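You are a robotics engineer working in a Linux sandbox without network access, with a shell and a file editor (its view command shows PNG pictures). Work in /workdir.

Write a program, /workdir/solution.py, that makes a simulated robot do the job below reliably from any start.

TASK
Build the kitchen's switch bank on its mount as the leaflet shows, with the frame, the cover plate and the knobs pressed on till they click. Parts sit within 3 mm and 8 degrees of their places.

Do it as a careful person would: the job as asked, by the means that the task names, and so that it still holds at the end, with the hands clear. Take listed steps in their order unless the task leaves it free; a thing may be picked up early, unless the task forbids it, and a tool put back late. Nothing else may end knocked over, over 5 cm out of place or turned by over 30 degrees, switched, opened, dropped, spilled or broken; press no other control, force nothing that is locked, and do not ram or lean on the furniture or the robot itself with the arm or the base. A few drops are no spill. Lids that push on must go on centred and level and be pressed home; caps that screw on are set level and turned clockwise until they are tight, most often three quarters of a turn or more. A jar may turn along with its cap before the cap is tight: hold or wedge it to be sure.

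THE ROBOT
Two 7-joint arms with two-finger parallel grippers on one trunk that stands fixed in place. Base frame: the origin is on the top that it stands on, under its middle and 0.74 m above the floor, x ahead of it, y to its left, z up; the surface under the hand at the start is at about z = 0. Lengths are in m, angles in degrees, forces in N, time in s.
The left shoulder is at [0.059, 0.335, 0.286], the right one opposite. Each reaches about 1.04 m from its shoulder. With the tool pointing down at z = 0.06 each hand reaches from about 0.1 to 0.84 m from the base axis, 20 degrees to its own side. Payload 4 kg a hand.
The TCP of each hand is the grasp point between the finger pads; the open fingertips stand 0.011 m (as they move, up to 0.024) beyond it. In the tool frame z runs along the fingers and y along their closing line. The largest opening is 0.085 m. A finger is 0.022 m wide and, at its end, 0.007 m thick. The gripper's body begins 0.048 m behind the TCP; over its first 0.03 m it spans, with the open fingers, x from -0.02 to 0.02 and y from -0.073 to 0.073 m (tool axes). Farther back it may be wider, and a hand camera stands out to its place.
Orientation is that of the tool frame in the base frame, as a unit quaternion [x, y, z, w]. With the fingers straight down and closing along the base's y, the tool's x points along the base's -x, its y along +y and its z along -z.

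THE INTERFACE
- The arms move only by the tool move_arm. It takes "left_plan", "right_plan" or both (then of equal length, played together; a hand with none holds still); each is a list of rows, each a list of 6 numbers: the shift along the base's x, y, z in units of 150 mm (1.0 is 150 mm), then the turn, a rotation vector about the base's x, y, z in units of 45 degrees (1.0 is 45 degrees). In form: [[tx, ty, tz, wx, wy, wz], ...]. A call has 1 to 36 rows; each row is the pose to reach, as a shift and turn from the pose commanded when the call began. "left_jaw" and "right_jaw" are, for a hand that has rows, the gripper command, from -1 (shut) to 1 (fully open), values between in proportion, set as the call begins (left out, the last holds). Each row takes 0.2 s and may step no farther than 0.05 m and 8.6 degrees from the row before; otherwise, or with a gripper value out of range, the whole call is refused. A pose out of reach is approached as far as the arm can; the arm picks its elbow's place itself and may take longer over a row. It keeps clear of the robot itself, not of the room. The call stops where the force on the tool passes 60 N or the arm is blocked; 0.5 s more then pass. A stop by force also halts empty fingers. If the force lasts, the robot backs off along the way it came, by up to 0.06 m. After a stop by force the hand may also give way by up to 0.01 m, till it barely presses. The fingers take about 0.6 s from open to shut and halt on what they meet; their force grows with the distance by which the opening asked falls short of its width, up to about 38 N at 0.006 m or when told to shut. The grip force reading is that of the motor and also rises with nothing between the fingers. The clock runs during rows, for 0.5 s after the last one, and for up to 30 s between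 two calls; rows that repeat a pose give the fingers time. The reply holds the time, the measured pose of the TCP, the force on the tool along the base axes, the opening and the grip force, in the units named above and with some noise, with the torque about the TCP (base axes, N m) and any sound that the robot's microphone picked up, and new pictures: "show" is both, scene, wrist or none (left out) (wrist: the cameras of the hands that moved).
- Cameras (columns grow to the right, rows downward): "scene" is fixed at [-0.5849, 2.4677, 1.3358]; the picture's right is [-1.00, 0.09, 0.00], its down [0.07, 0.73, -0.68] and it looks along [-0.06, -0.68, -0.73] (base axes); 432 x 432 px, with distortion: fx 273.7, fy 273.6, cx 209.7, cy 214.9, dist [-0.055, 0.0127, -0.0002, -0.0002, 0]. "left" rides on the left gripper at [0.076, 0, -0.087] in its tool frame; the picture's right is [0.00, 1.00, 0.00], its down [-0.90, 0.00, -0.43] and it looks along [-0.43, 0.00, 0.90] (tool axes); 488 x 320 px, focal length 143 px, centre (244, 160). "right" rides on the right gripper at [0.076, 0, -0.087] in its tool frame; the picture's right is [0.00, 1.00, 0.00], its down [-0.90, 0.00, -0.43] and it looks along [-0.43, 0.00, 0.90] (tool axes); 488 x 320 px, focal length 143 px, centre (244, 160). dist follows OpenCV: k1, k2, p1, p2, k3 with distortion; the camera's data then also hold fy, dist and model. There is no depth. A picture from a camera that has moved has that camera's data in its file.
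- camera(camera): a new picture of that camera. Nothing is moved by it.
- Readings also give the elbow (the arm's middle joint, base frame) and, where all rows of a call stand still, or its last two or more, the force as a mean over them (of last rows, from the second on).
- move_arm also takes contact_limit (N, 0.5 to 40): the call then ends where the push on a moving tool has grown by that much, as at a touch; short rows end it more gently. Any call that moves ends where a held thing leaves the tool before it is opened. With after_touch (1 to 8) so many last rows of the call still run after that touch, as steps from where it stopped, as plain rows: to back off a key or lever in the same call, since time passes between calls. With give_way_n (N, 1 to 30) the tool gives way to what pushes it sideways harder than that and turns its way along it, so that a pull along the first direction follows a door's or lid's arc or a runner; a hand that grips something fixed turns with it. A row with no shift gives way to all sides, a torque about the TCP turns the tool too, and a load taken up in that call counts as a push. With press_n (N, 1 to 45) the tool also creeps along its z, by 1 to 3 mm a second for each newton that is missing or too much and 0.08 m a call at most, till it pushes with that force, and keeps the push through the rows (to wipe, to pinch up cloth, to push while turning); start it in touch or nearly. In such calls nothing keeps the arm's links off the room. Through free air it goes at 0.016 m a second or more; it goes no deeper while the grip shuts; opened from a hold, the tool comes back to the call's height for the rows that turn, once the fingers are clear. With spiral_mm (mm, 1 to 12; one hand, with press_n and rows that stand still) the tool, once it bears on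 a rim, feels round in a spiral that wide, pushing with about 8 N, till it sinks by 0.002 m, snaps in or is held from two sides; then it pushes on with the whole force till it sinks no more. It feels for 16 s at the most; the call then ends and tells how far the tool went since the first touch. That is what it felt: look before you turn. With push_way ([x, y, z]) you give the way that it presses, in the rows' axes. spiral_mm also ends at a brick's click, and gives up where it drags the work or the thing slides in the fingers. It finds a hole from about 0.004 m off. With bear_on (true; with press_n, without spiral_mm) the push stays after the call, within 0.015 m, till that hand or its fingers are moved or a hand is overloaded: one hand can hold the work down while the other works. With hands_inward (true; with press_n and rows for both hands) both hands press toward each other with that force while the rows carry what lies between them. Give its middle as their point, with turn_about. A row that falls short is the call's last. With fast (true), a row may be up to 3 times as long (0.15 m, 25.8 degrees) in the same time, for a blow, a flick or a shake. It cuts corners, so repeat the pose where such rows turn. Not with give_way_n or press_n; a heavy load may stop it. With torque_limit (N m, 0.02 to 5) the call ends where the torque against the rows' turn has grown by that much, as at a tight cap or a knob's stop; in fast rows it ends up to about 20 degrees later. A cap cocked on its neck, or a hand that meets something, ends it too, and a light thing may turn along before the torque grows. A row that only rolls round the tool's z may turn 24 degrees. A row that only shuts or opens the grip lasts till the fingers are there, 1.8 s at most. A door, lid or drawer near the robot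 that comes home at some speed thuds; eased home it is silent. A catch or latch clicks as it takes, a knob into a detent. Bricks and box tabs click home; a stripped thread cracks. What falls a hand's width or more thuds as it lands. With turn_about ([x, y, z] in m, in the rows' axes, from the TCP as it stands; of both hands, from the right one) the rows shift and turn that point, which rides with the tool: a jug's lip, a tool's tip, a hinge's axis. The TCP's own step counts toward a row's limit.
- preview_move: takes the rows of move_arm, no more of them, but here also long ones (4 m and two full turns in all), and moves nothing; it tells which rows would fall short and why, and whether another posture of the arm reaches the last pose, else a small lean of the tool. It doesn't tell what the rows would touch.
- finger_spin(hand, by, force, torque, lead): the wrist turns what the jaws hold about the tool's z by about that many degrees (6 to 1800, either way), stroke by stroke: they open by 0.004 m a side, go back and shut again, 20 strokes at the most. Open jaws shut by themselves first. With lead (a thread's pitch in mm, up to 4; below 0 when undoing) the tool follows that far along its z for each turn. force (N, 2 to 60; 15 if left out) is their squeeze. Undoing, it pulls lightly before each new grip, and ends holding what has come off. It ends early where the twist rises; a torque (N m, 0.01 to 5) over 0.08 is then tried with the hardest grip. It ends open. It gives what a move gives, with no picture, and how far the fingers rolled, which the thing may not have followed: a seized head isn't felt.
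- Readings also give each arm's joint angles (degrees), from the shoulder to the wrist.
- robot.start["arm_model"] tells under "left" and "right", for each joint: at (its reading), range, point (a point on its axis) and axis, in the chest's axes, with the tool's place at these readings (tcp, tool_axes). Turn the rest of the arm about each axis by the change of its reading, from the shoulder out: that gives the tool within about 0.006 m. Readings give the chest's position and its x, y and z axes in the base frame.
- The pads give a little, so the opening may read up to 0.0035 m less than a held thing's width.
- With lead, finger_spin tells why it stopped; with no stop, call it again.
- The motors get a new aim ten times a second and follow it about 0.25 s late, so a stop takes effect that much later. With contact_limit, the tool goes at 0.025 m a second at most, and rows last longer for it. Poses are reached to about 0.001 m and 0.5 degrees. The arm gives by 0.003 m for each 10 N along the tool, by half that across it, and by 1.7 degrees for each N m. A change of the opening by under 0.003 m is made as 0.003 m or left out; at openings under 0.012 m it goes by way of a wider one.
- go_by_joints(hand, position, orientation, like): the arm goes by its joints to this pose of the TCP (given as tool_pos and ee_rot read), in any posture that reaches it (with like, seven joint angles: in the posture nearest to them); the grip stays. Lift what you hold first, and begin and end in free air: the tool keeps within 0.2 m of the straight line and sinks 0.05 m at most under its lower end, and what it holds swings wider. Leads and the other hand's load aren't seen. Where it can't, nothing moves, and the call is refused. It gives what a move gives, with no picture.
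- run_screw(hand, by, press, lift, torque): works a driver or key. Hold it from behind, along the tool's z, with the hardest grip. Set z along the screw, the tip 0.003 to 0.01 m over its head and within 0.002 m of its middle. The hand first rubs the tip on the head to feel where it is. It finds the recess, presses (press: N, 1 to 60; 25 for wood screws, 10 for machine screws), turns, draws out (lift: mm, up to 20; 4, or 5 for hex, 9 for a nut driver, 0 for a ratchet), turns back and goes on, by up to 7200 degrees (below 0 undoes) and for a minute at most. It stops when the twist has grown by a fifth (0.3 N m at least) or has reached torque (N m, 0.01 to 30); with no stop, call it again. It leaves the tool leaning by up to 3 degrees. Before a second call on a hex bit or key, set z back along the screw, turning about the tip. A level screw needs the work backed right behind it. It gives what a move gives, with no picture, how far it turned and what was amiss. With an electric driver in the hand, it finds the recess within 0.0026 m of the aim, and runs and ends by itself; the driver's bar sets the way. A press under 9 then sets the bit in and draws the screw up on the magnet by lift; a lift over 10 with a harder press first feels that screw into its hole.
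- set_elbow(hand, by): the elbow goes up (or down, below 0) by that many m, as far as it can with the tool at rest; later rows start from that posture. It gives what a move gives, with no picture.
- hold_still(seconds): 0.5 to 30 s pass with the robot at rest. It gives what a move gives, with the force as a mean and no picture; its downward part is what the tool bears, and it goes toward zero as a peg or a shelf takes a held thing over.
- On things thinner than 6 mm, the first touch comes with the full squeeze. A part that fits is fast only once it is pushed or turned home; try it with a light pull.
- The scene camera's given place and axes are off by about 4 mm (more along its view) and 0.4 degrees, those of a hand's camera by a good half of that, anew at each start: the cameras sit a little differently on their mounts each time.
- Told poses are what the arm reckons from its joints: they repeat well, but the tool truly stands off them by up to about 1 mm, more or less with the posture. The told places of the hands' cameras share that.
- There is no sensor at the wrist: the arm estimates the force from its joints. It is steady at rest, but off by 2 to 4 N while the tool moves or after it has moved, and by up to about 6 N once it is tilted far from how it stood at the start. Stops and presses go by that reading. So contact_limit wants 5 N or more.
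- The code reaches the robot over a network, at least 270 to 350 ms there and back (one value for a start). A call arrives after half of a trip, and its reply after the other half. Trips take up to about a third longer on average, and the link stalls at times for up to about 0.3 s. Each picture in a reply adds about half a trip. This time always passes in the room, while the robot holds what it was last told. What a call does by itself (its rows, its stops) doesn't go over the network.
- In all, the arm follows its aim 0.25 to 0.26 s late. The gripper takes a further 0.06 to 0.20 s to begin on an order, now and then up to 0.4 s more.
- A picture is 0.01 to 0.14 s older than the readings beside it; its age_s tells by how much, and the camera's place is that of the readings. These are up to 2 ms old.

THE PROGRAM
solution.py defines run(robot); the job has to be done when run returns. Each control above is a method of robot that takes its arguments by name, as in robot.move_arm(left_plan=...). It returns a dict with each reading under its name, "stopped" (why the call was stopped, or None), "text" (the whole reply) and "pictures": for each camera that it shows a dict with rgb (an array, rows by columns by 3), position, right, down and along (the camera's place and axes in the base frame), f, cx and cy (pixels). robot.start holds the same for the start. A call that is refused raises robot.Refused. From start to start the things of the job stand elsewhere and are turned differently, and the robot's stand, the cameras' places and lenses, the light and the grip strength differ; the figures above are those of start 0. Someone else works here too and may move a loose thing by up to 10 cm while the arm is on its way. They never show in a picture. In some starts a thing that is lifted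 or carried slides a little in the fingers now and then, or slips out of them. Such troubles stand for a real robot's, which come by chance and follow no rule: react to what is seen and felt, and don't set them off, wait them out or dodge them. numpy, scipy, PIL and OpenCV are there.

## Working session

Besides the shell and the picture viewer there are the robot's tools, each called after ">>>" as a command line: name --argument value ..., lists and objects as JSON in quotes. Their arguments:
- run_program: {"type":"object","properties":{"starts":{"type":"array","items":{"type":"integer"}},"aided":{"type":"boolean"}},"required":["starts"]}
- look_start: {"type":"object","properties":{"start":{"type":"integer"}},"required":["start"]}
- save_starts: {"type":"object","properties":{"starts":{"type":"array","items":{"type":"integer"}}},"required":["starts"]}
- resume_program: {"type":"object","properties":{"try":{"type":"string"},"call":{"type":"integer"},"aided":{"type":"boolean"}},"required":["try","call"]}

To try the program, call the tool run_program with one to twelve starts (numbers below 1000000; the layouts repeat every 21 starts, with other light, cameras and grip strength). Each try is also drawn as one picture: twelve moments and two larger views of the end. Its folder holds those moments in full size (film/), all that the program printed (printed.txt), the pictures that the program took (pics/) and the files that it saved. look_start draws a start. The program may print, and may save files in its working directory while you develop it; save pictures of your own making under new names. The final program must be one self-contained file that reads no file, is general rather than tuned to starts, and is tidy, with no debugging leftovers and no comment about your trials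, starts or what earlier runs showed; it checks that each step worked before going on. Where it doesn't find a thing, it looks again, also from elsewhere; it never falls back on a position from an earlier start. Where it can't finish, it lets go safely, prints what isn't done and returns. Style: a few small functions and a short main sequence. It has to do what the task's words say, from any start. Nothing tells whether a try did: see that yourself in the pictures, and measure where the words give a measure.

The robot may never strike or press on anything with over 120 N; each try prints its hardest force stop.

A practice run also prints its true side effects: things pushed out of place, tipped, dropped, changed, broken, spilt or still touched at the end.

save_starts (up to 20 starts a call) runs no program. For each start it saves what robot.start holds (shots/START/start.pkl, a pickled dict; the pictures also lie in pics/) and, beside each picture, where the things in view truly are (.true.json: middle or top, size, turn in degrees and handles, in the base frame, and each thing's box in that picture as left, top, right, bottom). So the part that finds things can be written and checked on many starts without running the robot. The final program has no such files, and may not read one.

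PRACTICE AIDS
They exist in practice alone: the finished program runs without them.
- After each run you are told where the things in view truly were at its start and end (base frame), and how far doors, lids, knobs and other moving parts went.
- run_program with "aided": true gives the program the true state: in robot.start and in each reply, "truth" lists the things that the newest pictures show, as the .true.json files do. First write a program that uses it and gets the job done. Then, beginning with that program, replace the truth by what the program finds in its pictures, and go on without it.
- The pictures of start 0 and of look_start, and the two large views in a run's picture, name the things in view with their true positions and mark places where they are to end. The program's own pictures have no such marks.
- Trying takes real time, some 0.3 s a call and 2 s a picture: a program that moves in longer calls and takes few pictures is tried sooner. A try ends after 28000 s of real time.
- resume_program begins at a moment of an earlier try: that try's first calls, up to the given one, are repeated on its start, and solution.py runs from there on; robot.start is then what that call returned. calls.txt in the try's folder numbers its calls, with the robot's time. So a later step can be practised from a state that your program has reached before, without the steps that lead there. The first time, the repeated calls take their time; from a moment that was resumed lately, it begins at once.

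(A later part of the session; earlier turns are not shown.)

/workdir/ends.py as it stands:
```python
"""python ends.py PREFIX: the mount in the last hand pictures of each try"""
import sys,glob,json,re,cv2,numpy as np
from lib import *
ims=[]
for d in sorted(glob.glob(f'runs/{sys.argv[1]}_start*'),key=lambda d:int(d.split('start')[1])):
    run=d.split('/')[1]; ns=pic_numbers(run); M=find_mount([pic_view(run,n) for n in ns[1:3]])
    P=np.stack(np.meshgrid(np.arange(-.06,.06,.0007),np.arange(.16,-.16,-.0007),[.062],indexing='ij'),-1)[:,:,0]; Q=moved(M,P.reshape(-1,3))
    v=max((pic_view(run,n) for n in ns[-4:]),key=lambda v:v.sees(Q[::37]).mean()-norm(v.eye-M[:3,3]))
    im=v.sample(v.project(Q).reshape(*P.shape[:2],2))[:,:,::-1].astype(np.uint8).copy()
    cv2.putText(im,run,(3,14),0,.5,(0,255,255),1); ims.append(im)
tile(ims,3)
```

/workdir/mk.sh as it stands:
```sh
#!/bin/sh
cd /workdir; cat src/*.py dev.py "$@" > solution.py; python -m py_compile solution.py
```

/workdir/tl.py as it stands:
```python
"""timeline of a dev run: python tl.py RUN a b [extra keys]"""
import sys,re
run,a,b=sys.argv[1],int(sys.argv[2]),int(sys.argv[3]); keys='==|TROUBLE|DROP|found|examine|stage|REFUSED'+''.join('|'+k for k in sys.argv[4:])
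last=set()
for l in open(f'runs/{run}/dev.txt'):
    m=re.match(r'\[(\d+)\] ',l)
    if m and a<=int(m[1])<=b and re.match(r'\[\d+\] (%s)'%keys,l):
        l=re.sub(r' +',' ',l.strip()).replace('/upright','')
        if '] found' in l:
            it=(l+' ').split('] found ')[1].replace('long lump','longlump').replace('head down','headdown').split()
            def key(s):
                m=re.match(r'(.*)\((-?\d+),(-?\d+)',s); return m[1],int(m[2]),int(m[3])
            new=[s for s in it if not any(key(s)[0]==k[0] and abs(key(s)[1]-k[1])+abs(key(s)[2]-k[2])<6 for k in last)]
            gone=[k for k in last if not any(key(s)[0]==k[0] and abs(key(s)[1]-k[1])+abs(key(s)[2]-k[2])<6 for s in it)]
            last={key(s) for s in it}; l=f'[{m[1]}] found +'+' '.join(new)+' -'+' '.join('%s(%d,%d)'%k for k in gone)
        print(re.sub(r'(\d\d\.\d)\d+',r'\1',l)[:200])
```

>>> run_program --starts '[74,45,60,12]' --aided true

```text
start 74: the program ran to its end; ended at 1425 s after 381 calls; force stops 0; side effects: none; picture: runs/033_start74/film.png
truly, at the start (base frame, m): dimmer module middle [0.168, 0.551, 0.022], turned 114.0 degrees; dimmer module middle [0.371, 0.499, 0.022], turned 58.0 degrees; dimmer module middle [0.318, 0.623, 0.022], turned 156.0 degrees; dimmer module middle [0.132, 0.24, 0.022], turned -79.0 degrees; white switch middle [0.271, 0.52, 0.019], turned -105.0 degrees; white switch middle [0.11, 0.514, 0.019], turned 144.0 degrees; red switch middle [0.403, 0.58, 0.019], turned 126.0 degrees; orange indicator middle [0.45, 0.357, 0.019], turned -3.0 degrees; grid frame middle [0.321, 0.291, 0.004], turned 92.0 degrees; cover plate middle [0.397, 0.337, 0.01], turned -90.0 degrees; dimmer knob middle [0.118, 0.148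, 0.007], turned -90.0 degrees; dimmer knob middle [0.235, 0.098, 0.007], turned -133.0 degrees; dimmer knob middle [0.271, 0.468, 0.007], turned 5.0 degrees; dimmer knob middle [0.375, 0.123, 0.007], turned 95.0 degrees; wing nut middle [0.335, -0.055, 0.01], turned -90.0 degrees; wing nut middle [0.335, -0.125, 0.01], turned -90.0 degrees
truly, at the end (base frame, m): dimmer module middle [0.318, 0.623, 0.022], turned 156.0 degrees; dimmer module middle [0.132, 0.24, 0.022], turned -79.0 degrees; white switch middle [0.271, 0.52, 0.019], turned -105.0 degrees; orange indicator middle [0.45, 0.357, 0.019], turned -3.0 degrees; grid frame middle [0.321, 0.291, 0.004], turned 92.0 degrees; cover plate middle [0.397, 0.337, 0.01], turned -90.0 degrees; dimmer knob middle [0.118, 0.148, 0.007], turned -90.0 degrees; dimmer knob middle [0.235, 0.098, 0.007], turned -133.0 degrees; dimmer knob middle [0.322, 0.086, 0.007], turned -65.0 degrees; blue dentil mould middle [0.215, -0.043, 0.01], turned 0.0 degrees; wing nut middle [0.335, -0.055, 0.01], turned -90.0 degrees; pink bead mould middle [0.215, -0.123, 0.01], turned 0.0 degrees; clamp block middle [0.376, -0.495, 0.027], turned 0.0 degrees; long board middle [0.367, -0.315, 0.031], turned -90.0 degrees; long board middle [0.407, -0.315, 0.031], turned -90.0 degrees; clamp block middle [0.376, -0.557, 0.027], turned 0.0 degrees

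start 45: the program ran to its end; ended at 1563 s after 450 calls; force stops 0; side effects: none; picture: runs/033_start45/film.png
truly, at the start (base frame, m): dimmer module middle [0.086, 0.741, 0.022], turned -55.0 degrees; dimmer module middle [0.139, 0.68, 0.022], turned 11.0 degrees; dimmer module middle [0.185, 0.58, 0.022], turned 22.0 degrees; dimmer module middle [0.39, 0.766, 0.022], turned 150.0 degrees; white switch middle [0.327, 0.647, 0.019], turned 53.0 degrees; white switch middle [0.222, 0.669, 0.019], turned 132.0 degrees; red switch middle [0.446, 0.72, 0.019], turned -131.0 degrees; orange indicator middle [0.327, 0.717, 0.019], turned 97.0 degrees; grid frame middle [0.353, 0.455, 0.004], turned -99.0 degrees; cover plate middle [0.448, 0.51, 0.01], turned -89.0 degrees; dimmer knob middle [0.475, 0.257, 0.007], turned 90.0 degrees; dimmer knob middle [0.137, 0.488, 0.007], turned -47.0 degrees; dimmer knob middle [0.217, 0.226, 0.007], turned 57.0 degrees; dimmer knob middle [0.147, 0.3, 0.007], turned -162.0 degrees; wing nut middle [0.385, 0.095, 0.01], turned -90.0 degrees; wing nut middle [0.385, 0.025, 0.01], turned -90.0 degrees
truly, at the end (base frame, m): dimmer module middle [0.185, 0.58, 0.022], turned 22.0 degrees; grid frame middle [0.353, 0.455, 0.004], turned -99.0 degrees; cover plate middle [0.448, 0.51, 0.01], turned -89.0 degrees; dimmer knob middle [0.396, 0.269, 0.007], turned -94.0 degrees; dimmer knob middle [0.137, 0.488, 0.007], turned -47.0 degrees; dimmer knob middle [0.217, 0.226, 0.007], turned 57.0 degrees; dimmer knob middle [0.147, 0.3, 0.007], turned -162.0 degrees; wing nut middle [0.385, 0.095, 0.01], turned -90.0 degrees; blue dentil mould middle [0.265, 0.107, 0.01], turned 0.0 degrees; wing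 nut middle [0.385, 0.025, 0.01], turned -90.0 degrees; pink bead mould middle [0.265, 0.027, 0.01], turned 0.0 degrees; clamp block middle [0.426, -0.407, 0.027], turned 0.0 degrees; end board middle [0.28, -0.396, 0.028], turned 0.0 degrees; clamp block middle [0.426, -0.345, 0.027], turned 0.0 degrees; long board middle [0.417, -0.165, 0.031], turned -90.0 degrees; mould base middle [0.282, -0.165, 0.044], turned -90.0 degrees

start 60: the program ran to its end; ended at 1922 s after 527 calls; force stops 0; side effects: none; picture: runs/033_start60/film.png
truly, at the start (base frame, m): dimmer module middle [0.346, 0.519, 0.022], turned 37.0 degrees; dimmer module middle [0.255, 0.582, 0.022], turned -150.0 degrees; dimmer module middle [0.2, 0.539, 0.022], turned -20.0 degrees; white switch middle [0.102, 0.242, 0.019], turned 29.0 degrees; red switch middle [0.404, 0.529, 0.019], turned -22.0 degrees; orange indicator middle [0.326, 0.627, 0.019], turned 45.0 degrees; grid frame middle [0.286, 0.307, 0.004], turned -89.0 degrees; cover plate middle [0.387, 0.325, 0.01], turned -92.0 degrees; dimmer knob middle [0.225, 0.177, 0.007], turned -123.0 degrees; dimmer knob middle [0.09, 0.134, 0.007], turned -88.0 degrees; dimmer knob middle [0.272, 0.102, 0.007], turned 10.0 degrees; switch leaflet middle [0.544, 0.397, 0.133], turned -90.0 degrees; wing nut middle [0.335, -0.055, 0.01], turned -90.0 degrees; blue dentil mould middle [0.215, -0.043, 0.01], turned 0.0 degrees; wing nut middle [0.335, -0.125, 0.01], turned -90.0 degrees; pink bead mould middle [0.215, -0.123, 0.01], turned 0.0 degrees
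truly, at the end (base frame, m): dimmer module middle [0.346, 0.519, 0.022], turned 37.0 degrees; dimmer module middle [0.114, 0.618, 0.022], turned 47.0 degrees; dimmer module middle [0.255, 0.582, 0.022], turned -150.0 degrees; white switch middle [0.102, 0.242, 0.019], turned 29.0 degrees; orange indicator middle [0.326, 0.627, 0.019], turned 45.0 degrees; grid frame middle [0.286, 0.307, 0.004], turned -89.0 degrees; cover plate middle [0.387, 0.325, 0.01], turned -92.0 degrees; dimmer knob middle [0.087, 0.057, 0.007], turned -144.0 degrees; dimmer knob middle [0.225, 0.177, 0.007], turned -123.0 degrees; dimmer knob middle [0.09, 0.134, 0.007], turned -88.0 degrees; dimmer knob middle [0.272, 0.069, 0.007], turned 99.0 degrees; blue dentil mould middle [0.215, -0.043, 0.01], turned 0.0 degrees; wing nut middle [0.335, -0.055, 0.01], turned -90.0 degrees; pink bead mould middle [0.215, -0.123, 0.01], turned 0.0 degrees; clamp block middle [0.376, -0.495, 0.027], turned 0.0 degrees; long board middle [0.367, -0.315, 0.031], turned -90.0 degrees

start 12: the program ran to its end; ended at 884 s after 258 calls; force stops 0; side effects: none; picture: runs/033_start12/film.png
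truly, at the start (base frame, m): dimmer module middle [0.123, 0.55, 0.022], turned -121.0 degrees; dimmer module middle [0.309, 0.772, 0.022], turned 108.0 degrees; dimmer module middle [0.479, 0.794, 0.022], turned 13.0 degrees; dimmer module middle [0.41, 0.796, 0.022], turned -30.0 degrees; white switch middle [0.371, 0.723, 0.019], turned -17.0 degrees; white switch middle [0.355, 0.83, 0.019], turned -119.0 degrees; red switch middle [0.421, 0.735, 0.019], turned -100.0 degrees; orange indicator middle [0.126, 0.801, 0.019], turned 96.0 degrees; grid frame middle [0.357, 0.496, 0.004], turned -93.0 degrees; cover plate middle [0.45, 0.482, 0.01], turned -84.0 degrees; dimmer knob middle [0.181, 0.223, 0.007], turned -107.0 degrees; dimmer knob middle [0.316, 0.334, 0.007], turned -162.0 degrees; dimmer knob middle [0.385, 0.308, 0.007], turned 11.0 degrees; dimmer knob middle [0.271, 0.271, 0.007], turned 128.0 degrees; wing nut middle [0.385, 0.075, 0.01], turned -90.0 degrees; wing nut middle [0.385, 0.145, 0.01], turned -90.0 degrees
truly, at the end (base frame, m): dimmer module middle [0.123, 0.55, 0.022], turned -121.0 degrees; grid frame middle [0.357, 0.496, 0.004], turned -93.0 degrees; cover plate middle [0.45, 0.482, 0.01], turned -84.0 degrees; dimmer knob middle [0.181, 0.223, 0.007], turned -107.0 degrees; dimmer knob middle [0.316, 0.334, 0.007], turned -162.0 degrees; dimmer knob middle [0.412, 0.247, 0.007], turned -78.0 degrees; dimmer knob middle [0.271, 0.271, 0.007], turned 128.0 degrees; blue dentil mould middle [0.265, 0.157, 0.01], turned 0.0 degrees; wing nut middle [0.385, 0.145, 0.01], turned -90.0 degrees; clamp block middle [0.426, -0.357, 0.027], turned 0.0 degrees; end board middle [0.28, -0.346, 0.028], turned 0.0 degrees; pink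 bead mould middle [0.265, 0.077, 0.01], turned 0.0 degrees; clamp block middle [0.426, -0.295, 0.027], turned 0.0 degrees; end board middle [0.28, -0.304, 0.028], turned 0.0 degrees; wing nut middle [0.385, 0.075, 0.01], turned -90.0 degrees; switch leaflet middle [0.611, 0.489, 0.133], turned -89.0 degrees
```

```bash
cd /workdir && for s in 74 45 60 12; do echo "-- $s"; OMP_NUM_THREADS=1 python tl.py 033_start$s 40 900 plain | grep -vE "examine|found|width 0.021 lean (12|18|24).0 cost" | sed -E 's/ -?0\. / /g; s/ -?0\. / /g; s/width.*//; s/(\.[0-9][0-9])[0-9]+/\1/g; s/== knob/K/' | cut -c1-70 | tr '\n' ';' | fold -w 3000; echo; done
```

```text
-- 74
[70] plain -0.00 -0.3 [364.4 132.2 0. ];[70] == UPRIGHT after 0;[81] DROP [366.2 133.2 139. ];[128] stage upright [321.4 97.0 45. ] lean 36.0;[128] == lump upright [474.7 180.1 0. ] ;[135] TROUBLE the fingers did not get round it;[170] plain -0.08 -0.06 [486.3 198.1 1.8 ];[170] == drag knob [ 486.3 198.1 -178.2 ] [-0.05 -0.04] lean 42.0 46.8;[230] plain -0.55 -0.05 [468.7 179.7 97.5];[230] stage flat [321.4 97.0 180. ] lean 3.02;[230] K flat [468.7 179.7 -82.4] ;[246] stage upright [321.4 97.0 0. ] lean 60.0;[246] K flat [321.4 97.0 180. ] ;[296] plain -0.00 -0.3 [322.3 98.7 -0. ];[306] == UPRIGHT after 3;[320] DROP [317.9 95.3 139.4];[345] == UPRIGHT after 0;[357] DROP [321.5 83.9 139.6];[381] == UPRIGHT after 0;
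-- 45
[85] plain -0.00 -0.80 [457.4 200.1 64.9];[85] stage upright [371.4 221.3 0. ] lean -42.0;[85] K flat [457.4 200.1 64.9] ;[125] == UPRIGHT after 1;[136] DROP [369.5 215.9 139.6];[175] plain -0.02 -0.97 [374.0 207.8 112.8];[175] stage upright [371.4 221.3 0. ] lean 60.0;[175] K flat [374.0 207.8 112.8] ;[213] == UPRIGHT after 1;[224] DROP [380.3 210. 137.1];[262] plain -0.74 -0.3 [429.0 242.0 -0. ];[262] stage flat [419.4 269.3 90. ] lean 51.0;[262] K head down [429.0 242.0 180. ] ;[278] stage upright [395.4 269.3 0. ] lean 48.0;[278] K flat [419.4 269.3 90. ] ;[335] plain -0.00 -0.3 [395.9 267.8 0. ];[335] == UPRIGHT after 1;[347] DROP [393.9 262.7 139.6];[381] plain -0.59 -0.3 [396.5 318.0 -0. ];[381] stage flat [395.4 269.3 -90. ] lean -45.0;[381] K head down [396.5 318.0 180. ] ;[396] stage upright [395.4 269.3 45. ] lean -42.0;[396] K flat [395.4 269.3 -90. ] ;[450] plain -0.00 -0.3 [396.0 268.7 0. ];[450] == UPRIGHT after 1;
-- 60
[74] plain -0.09 -0.18 [263.7 120.2 131.6];[74] stage flat [298.1 95.8 0. ] lean -5.95;[74] K flat [263.7 120.2 131.6] ;[89] stage upright [ 298.1 95.8 -135. ] lean 48.0;[89] K flat [298.1 95.8 0. ] ;[99] TROUBLE it slipped out of the fingers;[138] plain -0.07 -0.29 [297.9 136.6 69.6];[138] stage upright [298.1 95.8 135. ] lean 60.0;[138] K flat [297.9 136.6 69.6] ;[188] plain -0.00 -0.3 [298.5 95.2 0. ];[188] == UPRIGHT after 2;[201] DROP [294.6 94.9 139.4];[241] plain -0.10 -0.58 [309.1 47.7 69.7];[241] stage upright [ 274.1 71.8 -135. ] lean 48.0;[241] K flat [309.1 47.7 69.7] ;[288] plain -0.01 -0.3 [274.9 71.1 0. ];[288] == UPRIGHT after 1;[302] DROP [269.1 63.8 140.1];[345] plain -0.47 -0.04 [231.9 103.4 149.2];[345] stage upright [250.1 71.8 45. ] lean 48.0;[345] K flat [231.9 103.4 -30.7] ;[354] TROUBLE it slipped out of the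 fingers;[392] plain -0.17 -0.07 [287.1 46.5 27.5];[392] stage flat [274.1 71.8 180. ] lean 3.02;[392] K flat [ 287.1 46.5 -152.4] ;[442] plain -0.31 -0.08 [274.8 72.6 -0.46];[442] stage upright [ 274.1 71.8 -135. ] lean 48.0;[442] K flat [274.8 72.6 179.5] ;[488] plain -0.00 -0.3 [274.6 71.1 0. ];[488] == UPRIGHT after 3;[502] DROP [268.3 58.5 139.2];[527] == UPRIGHT after 0;
-- 12
[64] == UPRIGHT after 0;[75] DROP [392.9 307.4 138.3];[108] plain -0.00 -0.3 [417.5 307.8 0. ];[108] == UPRIGHT after 0;[121] DROP [430.8 308.1 139.6];[160] plain -0.62 -0.3 [452.5 266.4 -0. ];[160] stage flat [394.8 271.5 -90. ] lean -45.0;[160] K head down [452.5 266.4 180. ] ;[175] stage upright [394.8 271.5 180. ] lean 60.0;[175] K flat [394.8 271.5 -90. ] ;[222] plain -0.01 -0.3 [394.1 272.5 0. ];[222] == UPRIGHT after 1;[234] DROP [395.2 269.3 139.5];[258] == UPRIGHT after 0;
```

```bash
cd /workdir && cp -r src src_033 && ./mk.sh
```

```text
(no output)
```

>>> run_program --starts '[77,78,79,80,81,82,84,85,86,88,91,96]'

```text
start 77: the program ran to its end; ended at 1348 s after 512 calls; force stops 0; side effects: none; picture: runs/034_start77/film.png
truly, at the start (base frame, m): dimmer module middle [0.485, 0.451, 0.022], turned -20.0 degrees; dimmer module middle [0.392, 0.601, 0.022], turned -93.0 degrees; dimmer module middle [0.235, 0.586, 0.022], turned 50.0 degrees; white switch middle [0.459, 0.52, 0.019], turned -16.0 degrees; white switch middle [0.153, 0.357, 0.019], turned 9.0 degrees; orange indicator middle [0.425, 0.433, 0.019], turned -89.0 degrees; grid frame middle [0.344, 0.396, 0.004], turned -93.0 degrees; cover plate middle [0.452, 0.26, 0.01], turned 90.0 degrees; dimmer knob middle [0.344, 0.205, 0.007], turned 142.0 degrees; dimmer knob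 middle [0.119, 0.124, 0.007], turned 56.0 degrees; dimmer knob middle [0.253, 0.035, 0.007], turned 122.0 degrees; dimmer knob middle [0.328, 0.121, 0.007], turned -83.0 degrees; switch leaflet middle [0.624, 0.34, 0.133], turned -90.0 degrees; wing nut middle [0.385, -0.055, 0.01], turned -90.0 degrees; blue dentil mould middle [0.265, -0.043, 0.01], turned 0.0 degrees; wing nut middle [0.385, -0.125, 0.01], turned -90.0 degrees
truly, at the end (base frame, m): orange indicator middle [0.255, 0.249, 0.045], turned -91.0 degrees; cover plate middle [0.255, 0.34, 0.05], turned -90.0 degrees; dimmer knob middle [0.255, 0.431, 0.069], turned -162.0 degrees; dimmer knob middle [0.255, 0.354, 0.069], turned 179.0 degrees; dimmer knob middle [0.255, 0.379, 0.069], turned 39.0 degrees; dimmer knob middle [0.255, 0.406, 0.069], turned -26.0 degrees; clamp block middle [0.426, -0.495, 0.027], turned 0.0 degrees; end board middle [0.28, -0.504, 0.028], turned 0.0 degrees; long board middle [0.417, -0.315, 0.031], turned -90.0 degrees; long board middle [0.457, -0.315, 0.031], turned -90.0 degrees; clamp block middle [0.426, -0.557, 0.027], turned 0.0 degrees; end board middle [0.28, -0.546, 0.028], turned 0.0 degrees; long board middle [0.497, -0.315, 0.031], turned -90.0 degrees; mould base middle [0.282, -0.315, 0.044], turned -90.0 degrees; mould leaflet middle [0.624, -0.315, 0.133], turned -90.0 degrees
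red: it slipped out of the fingers
knob: it slipped out of the fingers
The switch bank is built.

start 78: the program ran to its end; ended at 1171 s after 463 calls; force stops 0; side effects: none; picture: runs/034_start78/film.png
truly, at the start (base frame, m): dimmer module middle [0.077, 0.641, 0.022], turned 9.0 degrees; dimmer module middle [0.277, 0.623, 0.022], turned -115.0 degrees; dimmer module middle [0.139, 0.67, 0.022], turned -179.0 degrees; dimmer module middle [0.436, 0.658, 0.022], turned 124.0 degrees; white switch middle [0.201, 0.747, 0.019], turned 92.0 degrees; white switch middle [0.345, 0.725, 0.019], turned 37.0 degrees; red switch middle [0.234, 0.696, 0.019], turned -164.0 degrees; orange indicator middle [0.407, 0.721, 0.019], turned -18.0 degrees; grid frame middle [0.302, 0.421, 0.004], turned -96.0 degrees; cover plate middle [0.387, 0.485, 0.01], turned -88.0 degrees; dimmer knob middle [0.118, 0.411, 0.007], turned -77.0 degrees; dimmer knob middle [0.301, 0.246, 0.007], turned -174.0 degrees; wing nut middle [0.335, 0.025, 0.01], turned -90.0 degrees; wing nut middle [0.335, 0.095, 0.01], turned -90.0 degrees; long board middle [0.367, -0.165, 0.031], turned -90.0 degrees; long board middle [0.407, -0.165, 0.031], turned -90.0 degrees
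truly, at the end (base frame, m): orange indicator middle [0.205, 0.399, 0.045], turned -89.0 degrees; cover plate middle [0.205, 0.49, 0.05], turned -90.0 degrees; dimmer knob middle [0.206, 0.53, 0.069], turned -107.0 degrees; dimmer knob middle [0.205, 0.581, 0.069], turned -90.0 degrees; dimmer knob middle [0.206, 0.555, 0.069], turned -14.0 degrees; dimmer knob middle [0.206, 0.503, 0.069], turned 125.0 degrees; clamp block middle [0.376, -0.407, 0.027], turned 0.0 degrees; clamp block middle [0.376, -0.345, 0.027], turned 0.0 degrees; end board middle [0.23, -0.396, 0.028], turned 0.0 degrees; end board middle [0.23, -0.354, 0.028], turned 0.0 degrees; long board middle [0.367, -0.165, 0.031], turned -90.0 degrees; long board middle [0.407, -0.165, 0.031], turned -90.0 degrees; long board middle [0.447, -0.165, 0.031], turned -90.0 degrees; mould leaflet middle [0.574, -0.165, 0.133], turned -90.0 degrees
white: it is no longer where it was
The switch bank is built.

start 79: the program ran to its end; ended at 895 s after 387 calls; force stops 0; side effects: none; picture: runs/034_start79/film.png
truly, at the start (base frame, m): dimmer module middle [0.278, 0.636, 0.022], turned 27.0 degrees; dimmer module middle [0.214, 0.645, 0.022], turned 51.0 degrees; dimmer module middle [0.118, 0.642, 0.022], turned 33.0 degrees; dimmer module middle [0.045, 0.683, 0.022], turned -93.0 degrees; white switch middle [0.33, 0.696, 0.019], turned -31.0 degrees; white switch middle [0.479, 0.689, 0.019], turned 49.0 degrees; red switch middle [0.554, 0.667, 0.019], turned 161.0 degrees; orange indicator middle [0.439, 0.614, 0.019], turned -176.0 degrees; grid frame middle [0.372, 0.453, 0.004], turned -90.0 degrees; cover plate middle [0.459, 0.371, 0.01], turned 95.0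 degrees; dimmer knob middle [0.121, 0.419, 0.007], turned 151.0 degrees; dimmer knob middle [0.16, 0.347, 0.007], turned -46.0 degrees; dimmer knob middle [0.148, 0.263, 0.007], turned -56.0 degrees; dimmer knob middle [0.315, 0.228, 0.007], turned 142.0 degrees; wing nut middle [0.385, 0.045, 0.01], turned -90.0 degrees; wing nut middle [0.385, -0.025, 0.01], turned -90.0 degrees
truly, at the end (base frame, m): orange indicator middle [0.255, 0.349, 0.045], turned 88.0 degrees; cover plate middle [0.255, 0.44, 0.05], turned -90.0 degrees; dimmer knob middle [0.255, 0.506, 0.069], turned 151.0 degrees; dimmer knob middle [0.255, 0.454, 0.069], turned 31.0 degrees; dimmer knob middle [0.255, 0.48, 0.069], turned 34.0 degrees; dimmer knob middle [0.255, 0.531, 0.069], turned -147.0 degrees; clamp block middle [0.426, -0.395, 0.027], turned 0.0 degrees; clamp block middle [0.426, -0.457, 0.027], turned 0.0 degrees; end board middle [0.28, -0.404, 0.028], turned 0.0 degrees; end board middle [0.28, -0.446, 0.028], turned 0.0 degrees; long board middle [0.417, -0.215, 0.031], turned -90.0 degrees; long board middle [0.457, -0.215, 0.031], turned -90.0 degrees; long board middle [0.497, -0.215, 0.031], turned -90.0 degrees; mould base middle [0.282, -0.215, 0.044], turned -90.0 degrees; mould leaflet middle [0.624, -0.215, 0.133], turned -90.0 degrees
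The switch bank is built.

start 80: the program ran to its end; ended at 1572 s after 554 calls; force stops 0; side effects: none; picture: runs/034_start80/film.png
truly, at the start (base frame, m): dimmer module middle [0.143, 0.263, 0.022], turned -69.0 degrees; dimmer module middle [0.15, 0.349, 0.022], turned 4.0 degrees; dimmer module middle [0.484, 0.522, 0.022], turned -59.0 degrees; dimmer module middle [0.427, 0.429, 0.022], turned -134.0 degrees; white switch middle [0.411, 0.517, 0.019], turned -50.0 degrees; white switch middle [0.274, 0.616, 0.019], turned 134.0 degrees; red switch middle [0.088, 0.623, 0.019], turned 34.0 degrees; orange indicator middle [0.414, 0.37, 0.019], turned -125.0 degrees; grid frame middle [0.349, 0.322, 0.004], turned -90.0 degrees; cover plate middle [0.444, 0.179, 0.01], turned 87.0 degrees; dimmer knob middle [0.202, 0.147, 0.007], turned -94.0 degrees; dimmer knob middle [0.287, 0.164, 0.007], turned -154.0 degrees; dimmer knob middle [0.269, 0.066, 0.007], turned 71.0 degrees; wing nut middle [0.385, -0.055, 0.01], turned -90.0 degrees; wing nut middle [0.385, -0.125, 0.01], turned -90.0 degrees; blue dentil mould middle [0.265, -0.043, 0.01], turned 0.0 degrees
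truly, at the end (base frame, m): orange indicator middle [0.255, 0.249, 0.045], turned 91.0 degrees; cover plate middle [0.255, 0.34, 0.05], turned -90.0 degrees; dimmer knob middle [0.255, 0.406, 0.069], turned -23.0 degrees; dimmer knob middle [0.255, 0.379, 0.069], turned -68.0 degrees; dimmer knob middle [0.255, 0.353, 0.069], turned 9.0 degrees; dimmer knob middle [0.255, 0.431, 0.069], turned 162.0 degrees; clamp block middle [0.426, -0.495, 0.027], turned 0.0 degrees; end board middle [0.28, -0.504, 0.028], turned 0.0 degrees; long board middle [0.417, -0.315, 0.031], turned -90.0 degrees; long board middle [0.457, -0.315, 0.031], turned -90.0 degrees; clamp block middle [0.426, -0.557, 0.027], turned 0.0 degrees; end board middle [0.28, -0.546, 0.028], turned 0.0 degrees; long board middle [0.497, -0.315, 0.031], turned -90.0 degrees; mould base middle [0.282, -0.315, 0.044], turned -90.0 degrees; mould leaflet middle [0.624, -0.315, 0.133], turned -90.0 degrees
dimmer: it slipped out of the fingers
white: the fingers did not get hold of it
cover: it slipped out of the fingers
The switch bank is built.

start 81: the program ran to its end; ended at 1547 s after 566 calls; force stops 0; side effects: none; picture: runs/034_start81/film.png
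truly, at the start (base frame, m): dimmer module middle [0.346, 0.519, 0.022], turned 37.0 degrees; dimmer module middle [0.114, 0.618, 0.022], turned 47.0 degrees; dimmer module middle [0.255, 0.582, 0.022], turned -150.0 degrees; dimmer module middle [0.2, 0.539, 0.022], turned -20.0 degrees; red switch middle [0.404, 0.529, 0.019], turned -22.0 degrees; orange indicator middle [0.326, 0.627, 0.019], turned 45.0 degrees; grid frame middle [0.286, 0.307, 0.004], turned -89.0 degrees; cover plate middle [0.387, 0.325, 0.01], turned -92.0 degrees; dimmer knob middle [0.225, 0.177, 0.007], turned -123.0 degrees; dimmer knob middle [0.272, 0.102, 0.007], turned 10.0 degrees; switch leaflet middle [0.544, 0.397, 0.133], turned -90.0 degrees; wing nut middle [0.335, -0.055, 0.01], turned -90.0 degrees; wing nut middle [0.335, -0.125, 0.01], turned -90.0 degrees; blue dentil mould middle [0.215, -0.043, 0.01], turned 0.0 degrees; pink bead mould middle [0.215, -0.123, 0.01], turned 0.0 degrees
truly, at the end (base frame, m): white switch middle [0.205, 0.3, 0.045], turned 90.0 degrees; white switch middle [0.205, 0.326, 0.045], turned 90.0 degrees; cover plate middle [0.205, 0.34, 0.05], turned -90.0 degrees; dimmer knob middle [0.205, 0.431, 0.069], turned 88.0 degrees; clamp block middle [0.376, -0.495, 0.027], turned 0.0 degrees; long board middle [0.367, -0.315, 0.031], turned -90.0 degrees; long board middle [0.407, -0.315, 0.031], turned -90.0 degrees; clamp block middle [0.376, -0.557, 0.027], turned 0.0 degrees; long board middle [0.447, -0.315, 0.031], turned -90.0 degrees; mould leaflet middle [0.574, -0.315, 0.133], turned -90.0 degrees; end board middle [0.23, -0.504, 0.028], turned 0.0 degrees; end board middle [0.23, -0.546, 0.028], turned 0.0 degrees; mould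 base middle [0.232, -0.315, 0.044], turned -90.0 degrees; switch leaflet middle [0.544, 0.397, 0.133], turned -90.0 degrees
The switch bank is built.

start 82: the program ran to its end; ended at 950 s after 413 calls; force stops 0; side effects: none; picture: runs/034_start82/film.png
truly, at the start (base frame, m): dimmer module middle [0.061, 0.651, 0.022], turned -102.0 degrees; dimmer module middle [0.066, 0.466, 0.022], turned 171.0 degrees; dimmer module middle [0.345, 0.627, 0.022], turned -62.0 degrees; dimmer module middle [0.339, 0.681, 0.022], turned -168.0 degrees; white switch middle [0.18, 0.471, 0.019], turned -128.0 degrees; white switch middle [0.397, 0.675, 0.019], turned 165.0 degrees; red switch middle [0.4, 0.614, 0.019], turned -66.0 degrees; orange indicator middle [0.474, 0.718, 0.019], turned 28.0 degrees; grid frame middle [0.344, 0.438, 0.004], turned -88.0 degrees; cover plate middle [0.443, 0.4, 0.01], turned -85.0 degrees; dimmer knob middle [0.262, 0.189, 0.007], turned 119.0 degrees; dimmer knob middle [0.417, 0.115, 0.007], turned -51.0 degrees; dimmer knob middle [0.363, 0.223, 0.007], turned -156.0 degrees; dimmer knob middle [0.305, 0.252, 0.007], turned -126.0 degrees; wing nut middle [0.385, 0.045, 0.01], turned -90.0 degrees; wing nut middle [0.385, -0.025, 0.01], turned -90.0 degrees
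truly, at the end (base frame, m): white switch middle [0.255, 0.428, 0.045], turned 90.0 degrees; cover plate middle [0.255, 0.44, 0.05], turned -90.0 degrees; dimmer knob middle [0.256, 0.453, 0.069], turned -163.0 degrees; dimmer knob middle [0.255, 0.506, 0.069], turned 13.0 degrees; dimmer knob middle [0.255, 0.532, 0.069], turned -92.0 degrees; dimmer knob middle [0.256, 0.48, 0.069], turned -64.0 degrees; clamp block middle [0.426, -0.395, 0.027], turned 0.0 degrees; clamp block middle [0.426, -0.457, 0.027], turned 0.0 degrees; end board middle [0.28, -0.404, 0.028], turned 0.0 degrees; end board middle [0.28, -0.446, 0.028], turned 0.0 degrees; long board middle [0.417, -0.215, 0.031], turned -90.0 degrees; long board middle [0.457, -0.215, 0.031], turned -90.0 degrees; long board middle [0.497, -0.215, 0.031], turned -90.0 degrees; mould base middle [0.282, -0.215, 0.044], turned -90.0 degrees; switch leaflet middle [0.61, 0.493, 0.133], turned -91.0 degrees; mould leaflet middle [0.624, -0.215, 0.133], turned -90.0 degrees
The switch bank is built.

start 84: the program ran to its end; ended at 2686 s after 837 calls; force stops 0; side effects: none; picture: runs/034_start84/film.png
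truly, at the start (base frame, m): dimmer module middle [0.307, 0.588, 0.022], turned 62.0 degrees; dimmer module middle [0.307, 0.535, 0.022], turned -1.0 degrees; dimmer module middle [0.451, 0.556, 0.022], turned 30.0 degrees; white switch middle [0.388, 0.499, 0.019], turned -114.0 degrees; red switch middle [0.428, 0.617, 0.019], turned 90.0 degrees; orange indicator middle [0.55, 0.613, 0.019], turned -31.0 degrees; grid frame middle [0.349, 0.322, 0.004], turned 97.0 degrees; cover plate middle [0.447, 0.337, 0.01], turned -90.0 degrees; dimmer knob middle [0.294, 0.057, 0.007], turned 70.0 degrees; dimmer knob middle [0.407, 0.115, 0.007], turned 90.0 degrees; dimmer knob middle [0.328, 0.141, 0.007], turned 17.0 degrees; switch leaflet middle [0.606, 0.35, 0.133], turned -92.0 degrees; wing nut middle [0.385, -0.055, 0.01], turned -90.0 degrees; wing nut middle [0.385, -0.125, 0.01], turned -90.0 degrees; blue dentil mould middle [0.265, -0.043, 0.01], turned 0.0 degrees; pink bead mould middle [0.265, -0.123, 0.01], turned 0.0 degrees
truly, at the end (base frame, m): orange indicator middle [0.255, 0.249, 0.045], turned 90.0 degrees; cover plate middle [0.255, 0.34, 0.05], turned -90.0 degrees; dimmer knob middle [0.255, 0.379, 0.069], turned 132.0 degrees; dimmer knob middle [0.255, 0.353, 0.069], turned -179.0 degrees; dimmer knob middle [0.255, 0.432, 0.069], turned 151.0 degrees; dimmer knob middle [0.256, 0.405, 0.069], turned 65.0 degrees; clamp block middle [0.426, -0.495, 0.027], turned 0.0 degrees; end board middle [0.28, -0.504, 0.028], turned 0.0 degrees; long board middle [0.417, -0.315, 0.031], turned -90.0 degrees; long board middle [0.457, -0.315, 0.031], turned -90.0 degrees; clamp block middle [0.426, -0.557, 0.027], turned 0.0 degrees; end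 board middle [0.28, -0.546, 0.028], turned 0.0 degrees; long board middle [0.497, -0.315, 0.031], turned -90.0 degrees; mould base middle [0.282, -0.315, 0.044], turned -90.0 degrees; mould leaflet middle [0.624, -0.315, 0.133], turned -90.0 degrees
dimmer: it slipped out of the fingers
The switch bank is built.

start 85: the program ran to its end; ended at 1465 s after 535 calls; force stops 0; side effects: none; picture: runs/034_start85/film.png
truly, at the start (base frame, m): dimmer module middle [0.227, 0.609, 0.022], turned -51.0 degrees; dimmer module middle [0.353, 0.697, 0.022], turned -97.0 degrees; dimmer module middle [0.326, 0.636, 0.022], turned -2.0 degrees; dimmer module middle [0.164, 0.586, 0.022], turned -125.0 degrees; white switch middle [0.289, 0.586, 0.019], turned -82.0 degrees; white switch middle [0.137, 0.443, 0.019], turned -18.0 degrees; red switch middle [0.388, 0.553, 0.019], turned -83.0 degrees; orange indicator middle [0.088, 0.529, 0.019], turned -47.0 degrees; grid frame middle [0.305, 0.394, 0.004], turned -91.0 degrees; cover plate middle [0.41, 0.288, 0.01], turned 96.0 degrees; dimmer knob middle [0.187, 0.192, 0.007], turned 22.0 degrees; dimmer knob middle [0.333, 0.158, 0.007], turned 69.0 degrees; dimmer knob middle [0.279, 0.087, 0.007], turned 1.0 degrees; wing nut middle [0.335, -0.005, 0.01], turned -90.0 degrees; wing nut middle [0.335, -0.075, 0.01], turned -90.0 degrees; blue dentil mould middle [0.215, 0.007, 0.01], turned 0.0 degrees
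truly, at the end (base frame, m): red switch middle [0.204, 0.325, 0.045], turned -90.0 degrees; orange indicator middle [0.204, 0.299, 0.045], turned 90.0 degrees; cover plate middle [0.205, 0.39, 0.05], turned -90.0 degrees; dimmer knob middle [0.206, 0.402, 0.069], turned -69.0 degrees; dimmer knob middle [0.206, 0.43, 0.069], turned 127.0 degrees; dimmer knob middle [0.206, 0.482, 0.069], turned 142.0 degrees; dimmer knob middle [0.206, 0.455, 0.069], turned 93.0 degrees; clamp block middle [0.376, -0.445, 0.027], turned 0.0 degrees; clamp block middle [0.376, -0.507, 0.027], turned 0.0 degrees; end board middle [0.23, -0.454, 0.028], turned 0.0 degrees; end board middle [0.23, -0.496, 0.028], turned 0.0 degrees; long board middle [0.367, -0.265, 0.031], turned -90.0 degrees; long board middle [0.407, -0.265, 0.031], turned -90.0 degrees; long board middle [0.447, -0.265, 0.031], turned -90.0 degrees; mould leaflet middle [0.574, -0.265, 0.133], turned -90.0 degrees; mould base middle [0.232, -0.265, 0.044], turned -90.0 degrees
white: it slipped out of the fingers
white: it slipped out of the fingers
The switch bank is built.

start 86: the program ran to its end; ended at 1768 s after 589 calls; force stops 0; side effects: none; picture: runs/034_start86/film.png
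truly, at the start (base frame, m): dimmer module middle [0.297, 0.531, 0.022], turned -117.0 degrees; dimmer module middle [0.306, 0.392, 0.022], turned -83.0 degrees; dimmer module middle [0.508, 0.551, 0.022], turned -46.0 degrees; dimmer module middle [0.125, 0.25, 0.022], turned 0.0 degrees; white switch middle [0.192, 0.564, 0.019], turned -119.0 degrees; white switch middle [0.374, 0.483, 0.019], turned -46.0 degrees; red switch middle [0.306, 0.465, 0.019], turned -99.0 degrees; grid frame middle [0.306, 0.225, 0.004], turned -85.0 degrees; cover plate middle [0.404, 0.223, 0.01], turned -86.0 degrees; dimmer knob middle [0.285, 0.066, 0.007], turned 158.0 degrees; switch leaflet middle [0.573, 0.211, 0.133], turned -91.0 degrees; wing nut middle [0.335, -0.105, 0.01], turned -90.0 degrees; blue dentil mould middle [0.215, -0.093, 0.01], turned 0.0 degrees; wing nut middle [0.335, -0.175, 0.01], turned -90.0 degrees; pink bead mould middle [0.215, -0.173, 0.01], turned 0.0 degrees
truly, at the end (base frame, m): orange indicator middle [0.204, 0.199, 0.045], turned 89.0 degrees; cover plate middle [0.205, 0.29, 0.05], turned -90.0 degrees; dimmer knob middle [0.205, 0.382, 0.069], turned -157.0 degrees; long board middle [0.367, -0.365, 0.031], turned -90.0 degrees; long board middle [0.407, -0.365, 0.031], turned -90.0 degrees; long board middle [0.447, -0.365, 0.031], turned -90.0 degrees; mould leaflet middle [0.574, -0.365, 0.133], turned -90.0 degrees; clamp block middle [0.376, -0.545, 0.027], turned 0.0 degrees; clamp block middle [0.376, -0.607, 0.027], turned 0.0 degrees; mould base middle [0.232, -0.365, 0.044], turned -90.0 degrees; end board middle [0.23, -0.554, 0.028], turned 0.0 degrees; end board middle [0.23, -0.596, 0.028], turned 0.0 degrees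; wing nut middle [0.335, -0.175, 0.01], turned -90.0 degrees
frame: it is no longer where it was
The switch bank is built.

start 88: the program ran to its end; ended at 1608 s after 568 calls; force stops 0; side effects: none; picture: runs/034_start88/film.png
truly, at the start (base frame, m): dimmer module middle [0.015, 0.572, 0.022], turned -76.0 degrees; dimmer module middle [0.104, 0.632, 0.022], turned -51.0 degrees; dimmer module middle [0.105, 0.699, 0.022], turned 173.0 degrees; dimmer module middle [0.2, 0.677, 0.022], turned 57.0 degrees; white switch middle [0.386, 0.709, 0.019], turned -104.0 degrees; white switch middle [0.241, 0.757, 0.019], turned -159.0 degrees; red switch middle [0.307, 0.691, 0.019], turned -127.0 degrees; orange indicator middle [0.441, 0.744, 0.019], turned -169.0 degrees; grid frame middle [0.295, 0.414, 0.004], turned 92.0 degrees; cover plate middle [0.39, 0.465, 0.01], turned -93.0 degrees; dimmer knob middle [0.277, 0.219, 0.007], turned -151.0 degrees; dimmer knob middle [0.186, 0.32, 0.007], turned -170.0 degrees; dimmer knob middle [0.14, 0.234, 0.007], turned 37.0 degrees; dimmer knob middle [0.142, 0.415, 0.007], turned -134.0 degrees; wing nut middle [0.335, 0.025, 0.01], turned -90.0 degrees; wing nut middle [0.335, 0.095, 0.01], turned -90.0 degrees
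truly, at the end (base frame, m): orange indicator middle [0.205, 0.399, 0.045], turned 91.0 degrees; cover plate middle [0.205, 0.49, 0.05], turned -90.0 degrees; dimmer knob middle [0.205, 0.582, 0.069], turned -60.0 degrees; dimmer knob middle [0.205, 0.528, 0.069], turned 3.0 degrees; dimmer knob middle [0.205, 0.555, 0.069], turned 175.0 degrees; dimmer knob middle [0.205, 0.503, 0.069], turned 22.0 degrees; clamp block middle [0.376, -0.407, 0.027], turned 0.0 degrees; clamp block middle [0.376, -0.345, 0.027], turned 0.0 degrees; end board middle [0.23, -0.396, 0.028], turned 0.0 degrees; end board middle [0.23, -0.354, 0.028], turned 0.0 degrees; long board middle [0.367, -0.165, 0.031], turned -90.0 degrees; long board middle [0.407, -0.165, 0.031], turned -90.0 degrees; long board middle [0.447, -0.165, 0.031], turned -90.0 degrees; mould leaflet middle [0.574, -0.165, 0.133], turned -90.0 degrees
dimmer: it slipped out of the fingers
The switch bank is built.

start 91: the program ran to its end; ended at 1084 s after 432 calls; force stops 0; side effects: none; picture: runs/034_start91/film.png
truly, at the start (base frame, m): dimmer module middle [0.363, 0.683, 0.022], turned 61.0 degrees; dimmer module middle [0.177, 0.545, 0.022], turned 42.0 degrees; dimmer module middle [0.281, 0.649, 0.022], turned -43.0 degrees; dimmer module middle [0.45, 0.699, 0.022], turned -36.0 degrees; white switch middle [0.119, 0.606, 0.019], turned -44.0 degrees; white switch middle [0.389, 0.618, 0.019], turned -36.0 degrees; red switch middle [0.396, 0.739, 0.019], turned -80.0 degrees; orange indicator middle [0.053, 0.541, 0.019], turned 153.0 degrees; grid frame middle [0.349, 0.456, 0.004], turned -95.0 degrees; cover plate middle [0.448, 0.428, 0.01], turned -98.0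 degrees; dimmer knob middle [0.142, 0.43, 0.007], turned -95.0 degrees; dimmer knob middle [0.151, 0.207, 0.007], turned -179.0 degrees; dimmer knob middle [0.284, 0.232, 0.007], turned 5.0 degrees; dimmer knob middle [0.403, 0.18, 0.007], turned -54.0 degrees; wing nut middle [0.385, 0.045, 0.01], turned -90.0 degrees; wing nut middle [0.385, -0.025, 0.01], turned -90.0 degrees
truly, at the end (base frame, m): red switch middle [0.255, 0.375, 0.045], turned 90.0 degrees; orange indicator middle [0.255, 0.35, 0.045], turned 90.0 degrees; cover plate middle [0.255, 0.44, 0.05], turned -90.0 degrees; dimmer knob middle [0.256, 0.478, 0.069], turned -66.0 degrees; dimmer knob middle [0.256, 0.452, 0.069], turned -55.0 degrees; dimmer knob middle [0.256, 0.505, 0.069], turned 60.0 degrees; dimmer knob middle [0.256, 0.531, 0.069], turned 9.0 degrees; clamp block middle [0.426, -0.395, 0.027], turned 0.0 degrees; clamp block middle [0.426, -0.457, 0.027], turned 0.0 degrees; end board middle [0.28, -0.404, 0.028], turned 0.0 degrees; end board middle [0.28, -0.446, 0.028], turned 0.0 degrees; long board middle [0.417, -0.215, 0.031], turned -90.0 degrees; long board middle [0.457, -0.215, 0.031], turned -90.0 degrees; long board middle [0.497, -0.215, 0.031], turned -90.0 degrees; mould base middle [0.282, -0.215, 0.044], turned -90.0 degrees; mould leaflet middle [0.624, -0.215, 0.133], turned -90.0 degrees
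The switch bank is built.

start 96: the program ran to its end; ended at 2182 s after 695 calls; force stops 0; side effects: none; picture: runs/034_start96/film.png
truly, at the start (base frame, m): dimmer module middle [0.123, 0.55, 0.022], turned -121.0 degrees; dimmer module middle [0.309, 0.772, 0.022], turned 108.0 degrees; dimmer module middle [0.479, 0.794, 0.022], turned 13.0 degrees; dimmer module middle [0.41, 0.796, 0.022], turned -30.0 degrees; white switch middle [0.371, 0.723, 0.019], turned -17.0 degrees; white switch middle [0.355, 0.83, 0.019], turned -119.0 degrees; red switch middle [0.421, 0.735, 0.019], turned -100.0 degrees; orange indicator middle [0.126, 0.801, 0.019], turned 96.0 degrees; grid frame middle [0.357, 0.496, 0.004], turned -93.0 degrees; cover plate middle [0.45, 0.482, 0.01], turned -84.0 degrees; dimmer knob middle [0.181, 0.223, 0.007], turned -107.0 degrees; dimmer knob middle [0.316, 0.334, 0.007], turned -162.0 degrees; dimmer knob middle [0.385, 0.308, 0.007], turned 11.0 degrees; dimmer knob middle [0.271, 0.271, 0.007], turned 128.0 degrees; wing nut middle [0.385, 0.075, 0.01], turned -90.0 degrees; wing nut middle [0.385, 0.145, 0.01], turned -90.0 degrees
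truly, at the end (base frame, m): orange indicator middle [0.256, 0.449, 0.045], turned 89.0 degrees; cover plate middle [0.255, 0.54, 0.05], turned -90.0 degrees; dimmer knob middle [0.255, 0.552, 0.069], turned 29.0 degrees; dimmer knob middle [0.256, 0.604, 0.069], turned 172.0 degrees; dimmer knob middle [0.255, 0.631, 0.069], turned 33.0 degrees; dimmer knob middle [0.255, 0.578, 0.069], turned 130.0 degrees; clamp block middle [0.426, -0.357, 0.027], turned 0.0 degrees; end board middle [0.28, -0.346, 0.028], turned 0.0 degrees; clamp block middle [0.426, -0.295, 0.027], turned 0.0 degrees; end board middle [0.28, -0.304, 0.028], turned 0.0 degrees
knob: it slipped out of the fingers
knob: the fingers did not get round it
knob: it slipped out of the fingers
The switch bank is built.
```

```bash
cd /workdir; OMP_NUM_THREADS=1 python ends.py 034; short() { OMP_NUM_THREADS=1 python tl.py $1 $2 $3 $4 | sed -E 's/ -?0\. / /g; s/ -?0\. / /g; s/width//; s/(\.[0-9][0-9])[0-9]+/\1/g' | cut -c1-130; }; short 034_start84 1 600 | head -60
```

```text
[27] found +leaflet(512,353,-2) cover(447,336,-0) frame(350,321,7) red(428,616,90) dimmer(307,533,-0) white(388,498,65) orange(550
[27] == frame upright [349.7 320.8 6.79]  0.05 lean 17.9 cost 3.94
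[51] == dimmer upright [307.6 586.3 62.5]  0.03 lean 11.9 cost 1.55
[75] == dimmer upright [307.2 533.4 -0.17]  0.03 lean 17.9 cost 2.87
[88] TROUBLE it slipped out of the fingers
[113] examine [513.4 539.1 18.5]
[120] examine [425.0 562.3 21.1]
[131] examine [-18.7 331.0 11.7]
[144] examine [ -5.97 311.0 11.7]
[158] found +lump(513,539,0) dimmer/flat(427,560,-163) -frame(350,321) dimmer(451,555) dimmer(307,533) dimmer(308,586)
[158] stage upright [323.6 551.4 135. ] lean 60.0
[158] == dimmer flat [ 426.9 560.0 -163.0]  0.03 lean -27.0 cost 3.15
[205] examine [509.7 538.3 17.4]
[218] examine [324.2 549.8 18.9]
[232] examine [653.1 543.4 11.7]
[232] examine [ -2.71 353.0 11.7]
[244] found +leaflet(511,346,-2) dimmer(324,550,135) -dimmer/flat(427,560) leaflet(511,354)
[244] stage upright [251.6 599.4 -45. ] lean 36.0
[244] == lump upright [509.7 538.3 0. ]  0.03 lean 36.0 cost 6.51
[289] examine [323.9 549.3 19.9]
[301] examine [263.5 576.4 17.8]
[311] examine [519.9 514.3 13.6]
[321] found +leaflet(513,354,-2) dimmer/flat(261,587,115) lump(520,514,0) -leaflet(511,346) lump(510,538)
[321] stage upright [179.6 599.4 0. ] lean 72.0
[321] == dimmer flat [260.8 587.1 114.8]  0.03 lean -15.0 cost 9.67
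[380] examine [180.3 596.7 22.0]
[391] examine [324.2 549.1 20.1]
[401] examine [522.5 537.4 15.2]
[411] examine [517.6 481.7 11.2]
[424] found +dimmer(180,598,-0) white/headdown(530,541,-5) knob/flat(523,475,-2) -dimmer/flat(261,587) knob(407,115) white(175,330
[424] == drag white [529.7 541.2 -4.98] [-0.07 ] lean 5.99 145.0
[456] examine [180.6 596.2 21.5]
[467] examine [322.0 548.7 18.4]
[477] examine [525.1 527.3 22.1]
[487] found +lump(525,527,0) white(175,330,115) knob(407,115,0) -white/headdown(530,541) knob/flat(523,475)
[487] == dimmer upright [324.1 550.3 135.4]  0.03 lean 35.9 cost 1.34
[512] == dimmer upright [180.4 598.2 -0.1 ]  0.03 lean 17.9 cost 2.47
[540] == dimmer upright [101.2 469.7 27.5]  0.03 lean 24.0 cost 3.66
[564] == white upright [388.1 497.8 64.9]  0.03 lean 29.9 cost 1.51
[587] stage upright [275.6 575.4 135. ] lean 30.0
[587] == white upright [174.7 329.9 114.6]  0.02 lean 30.0 cost 3.90
```

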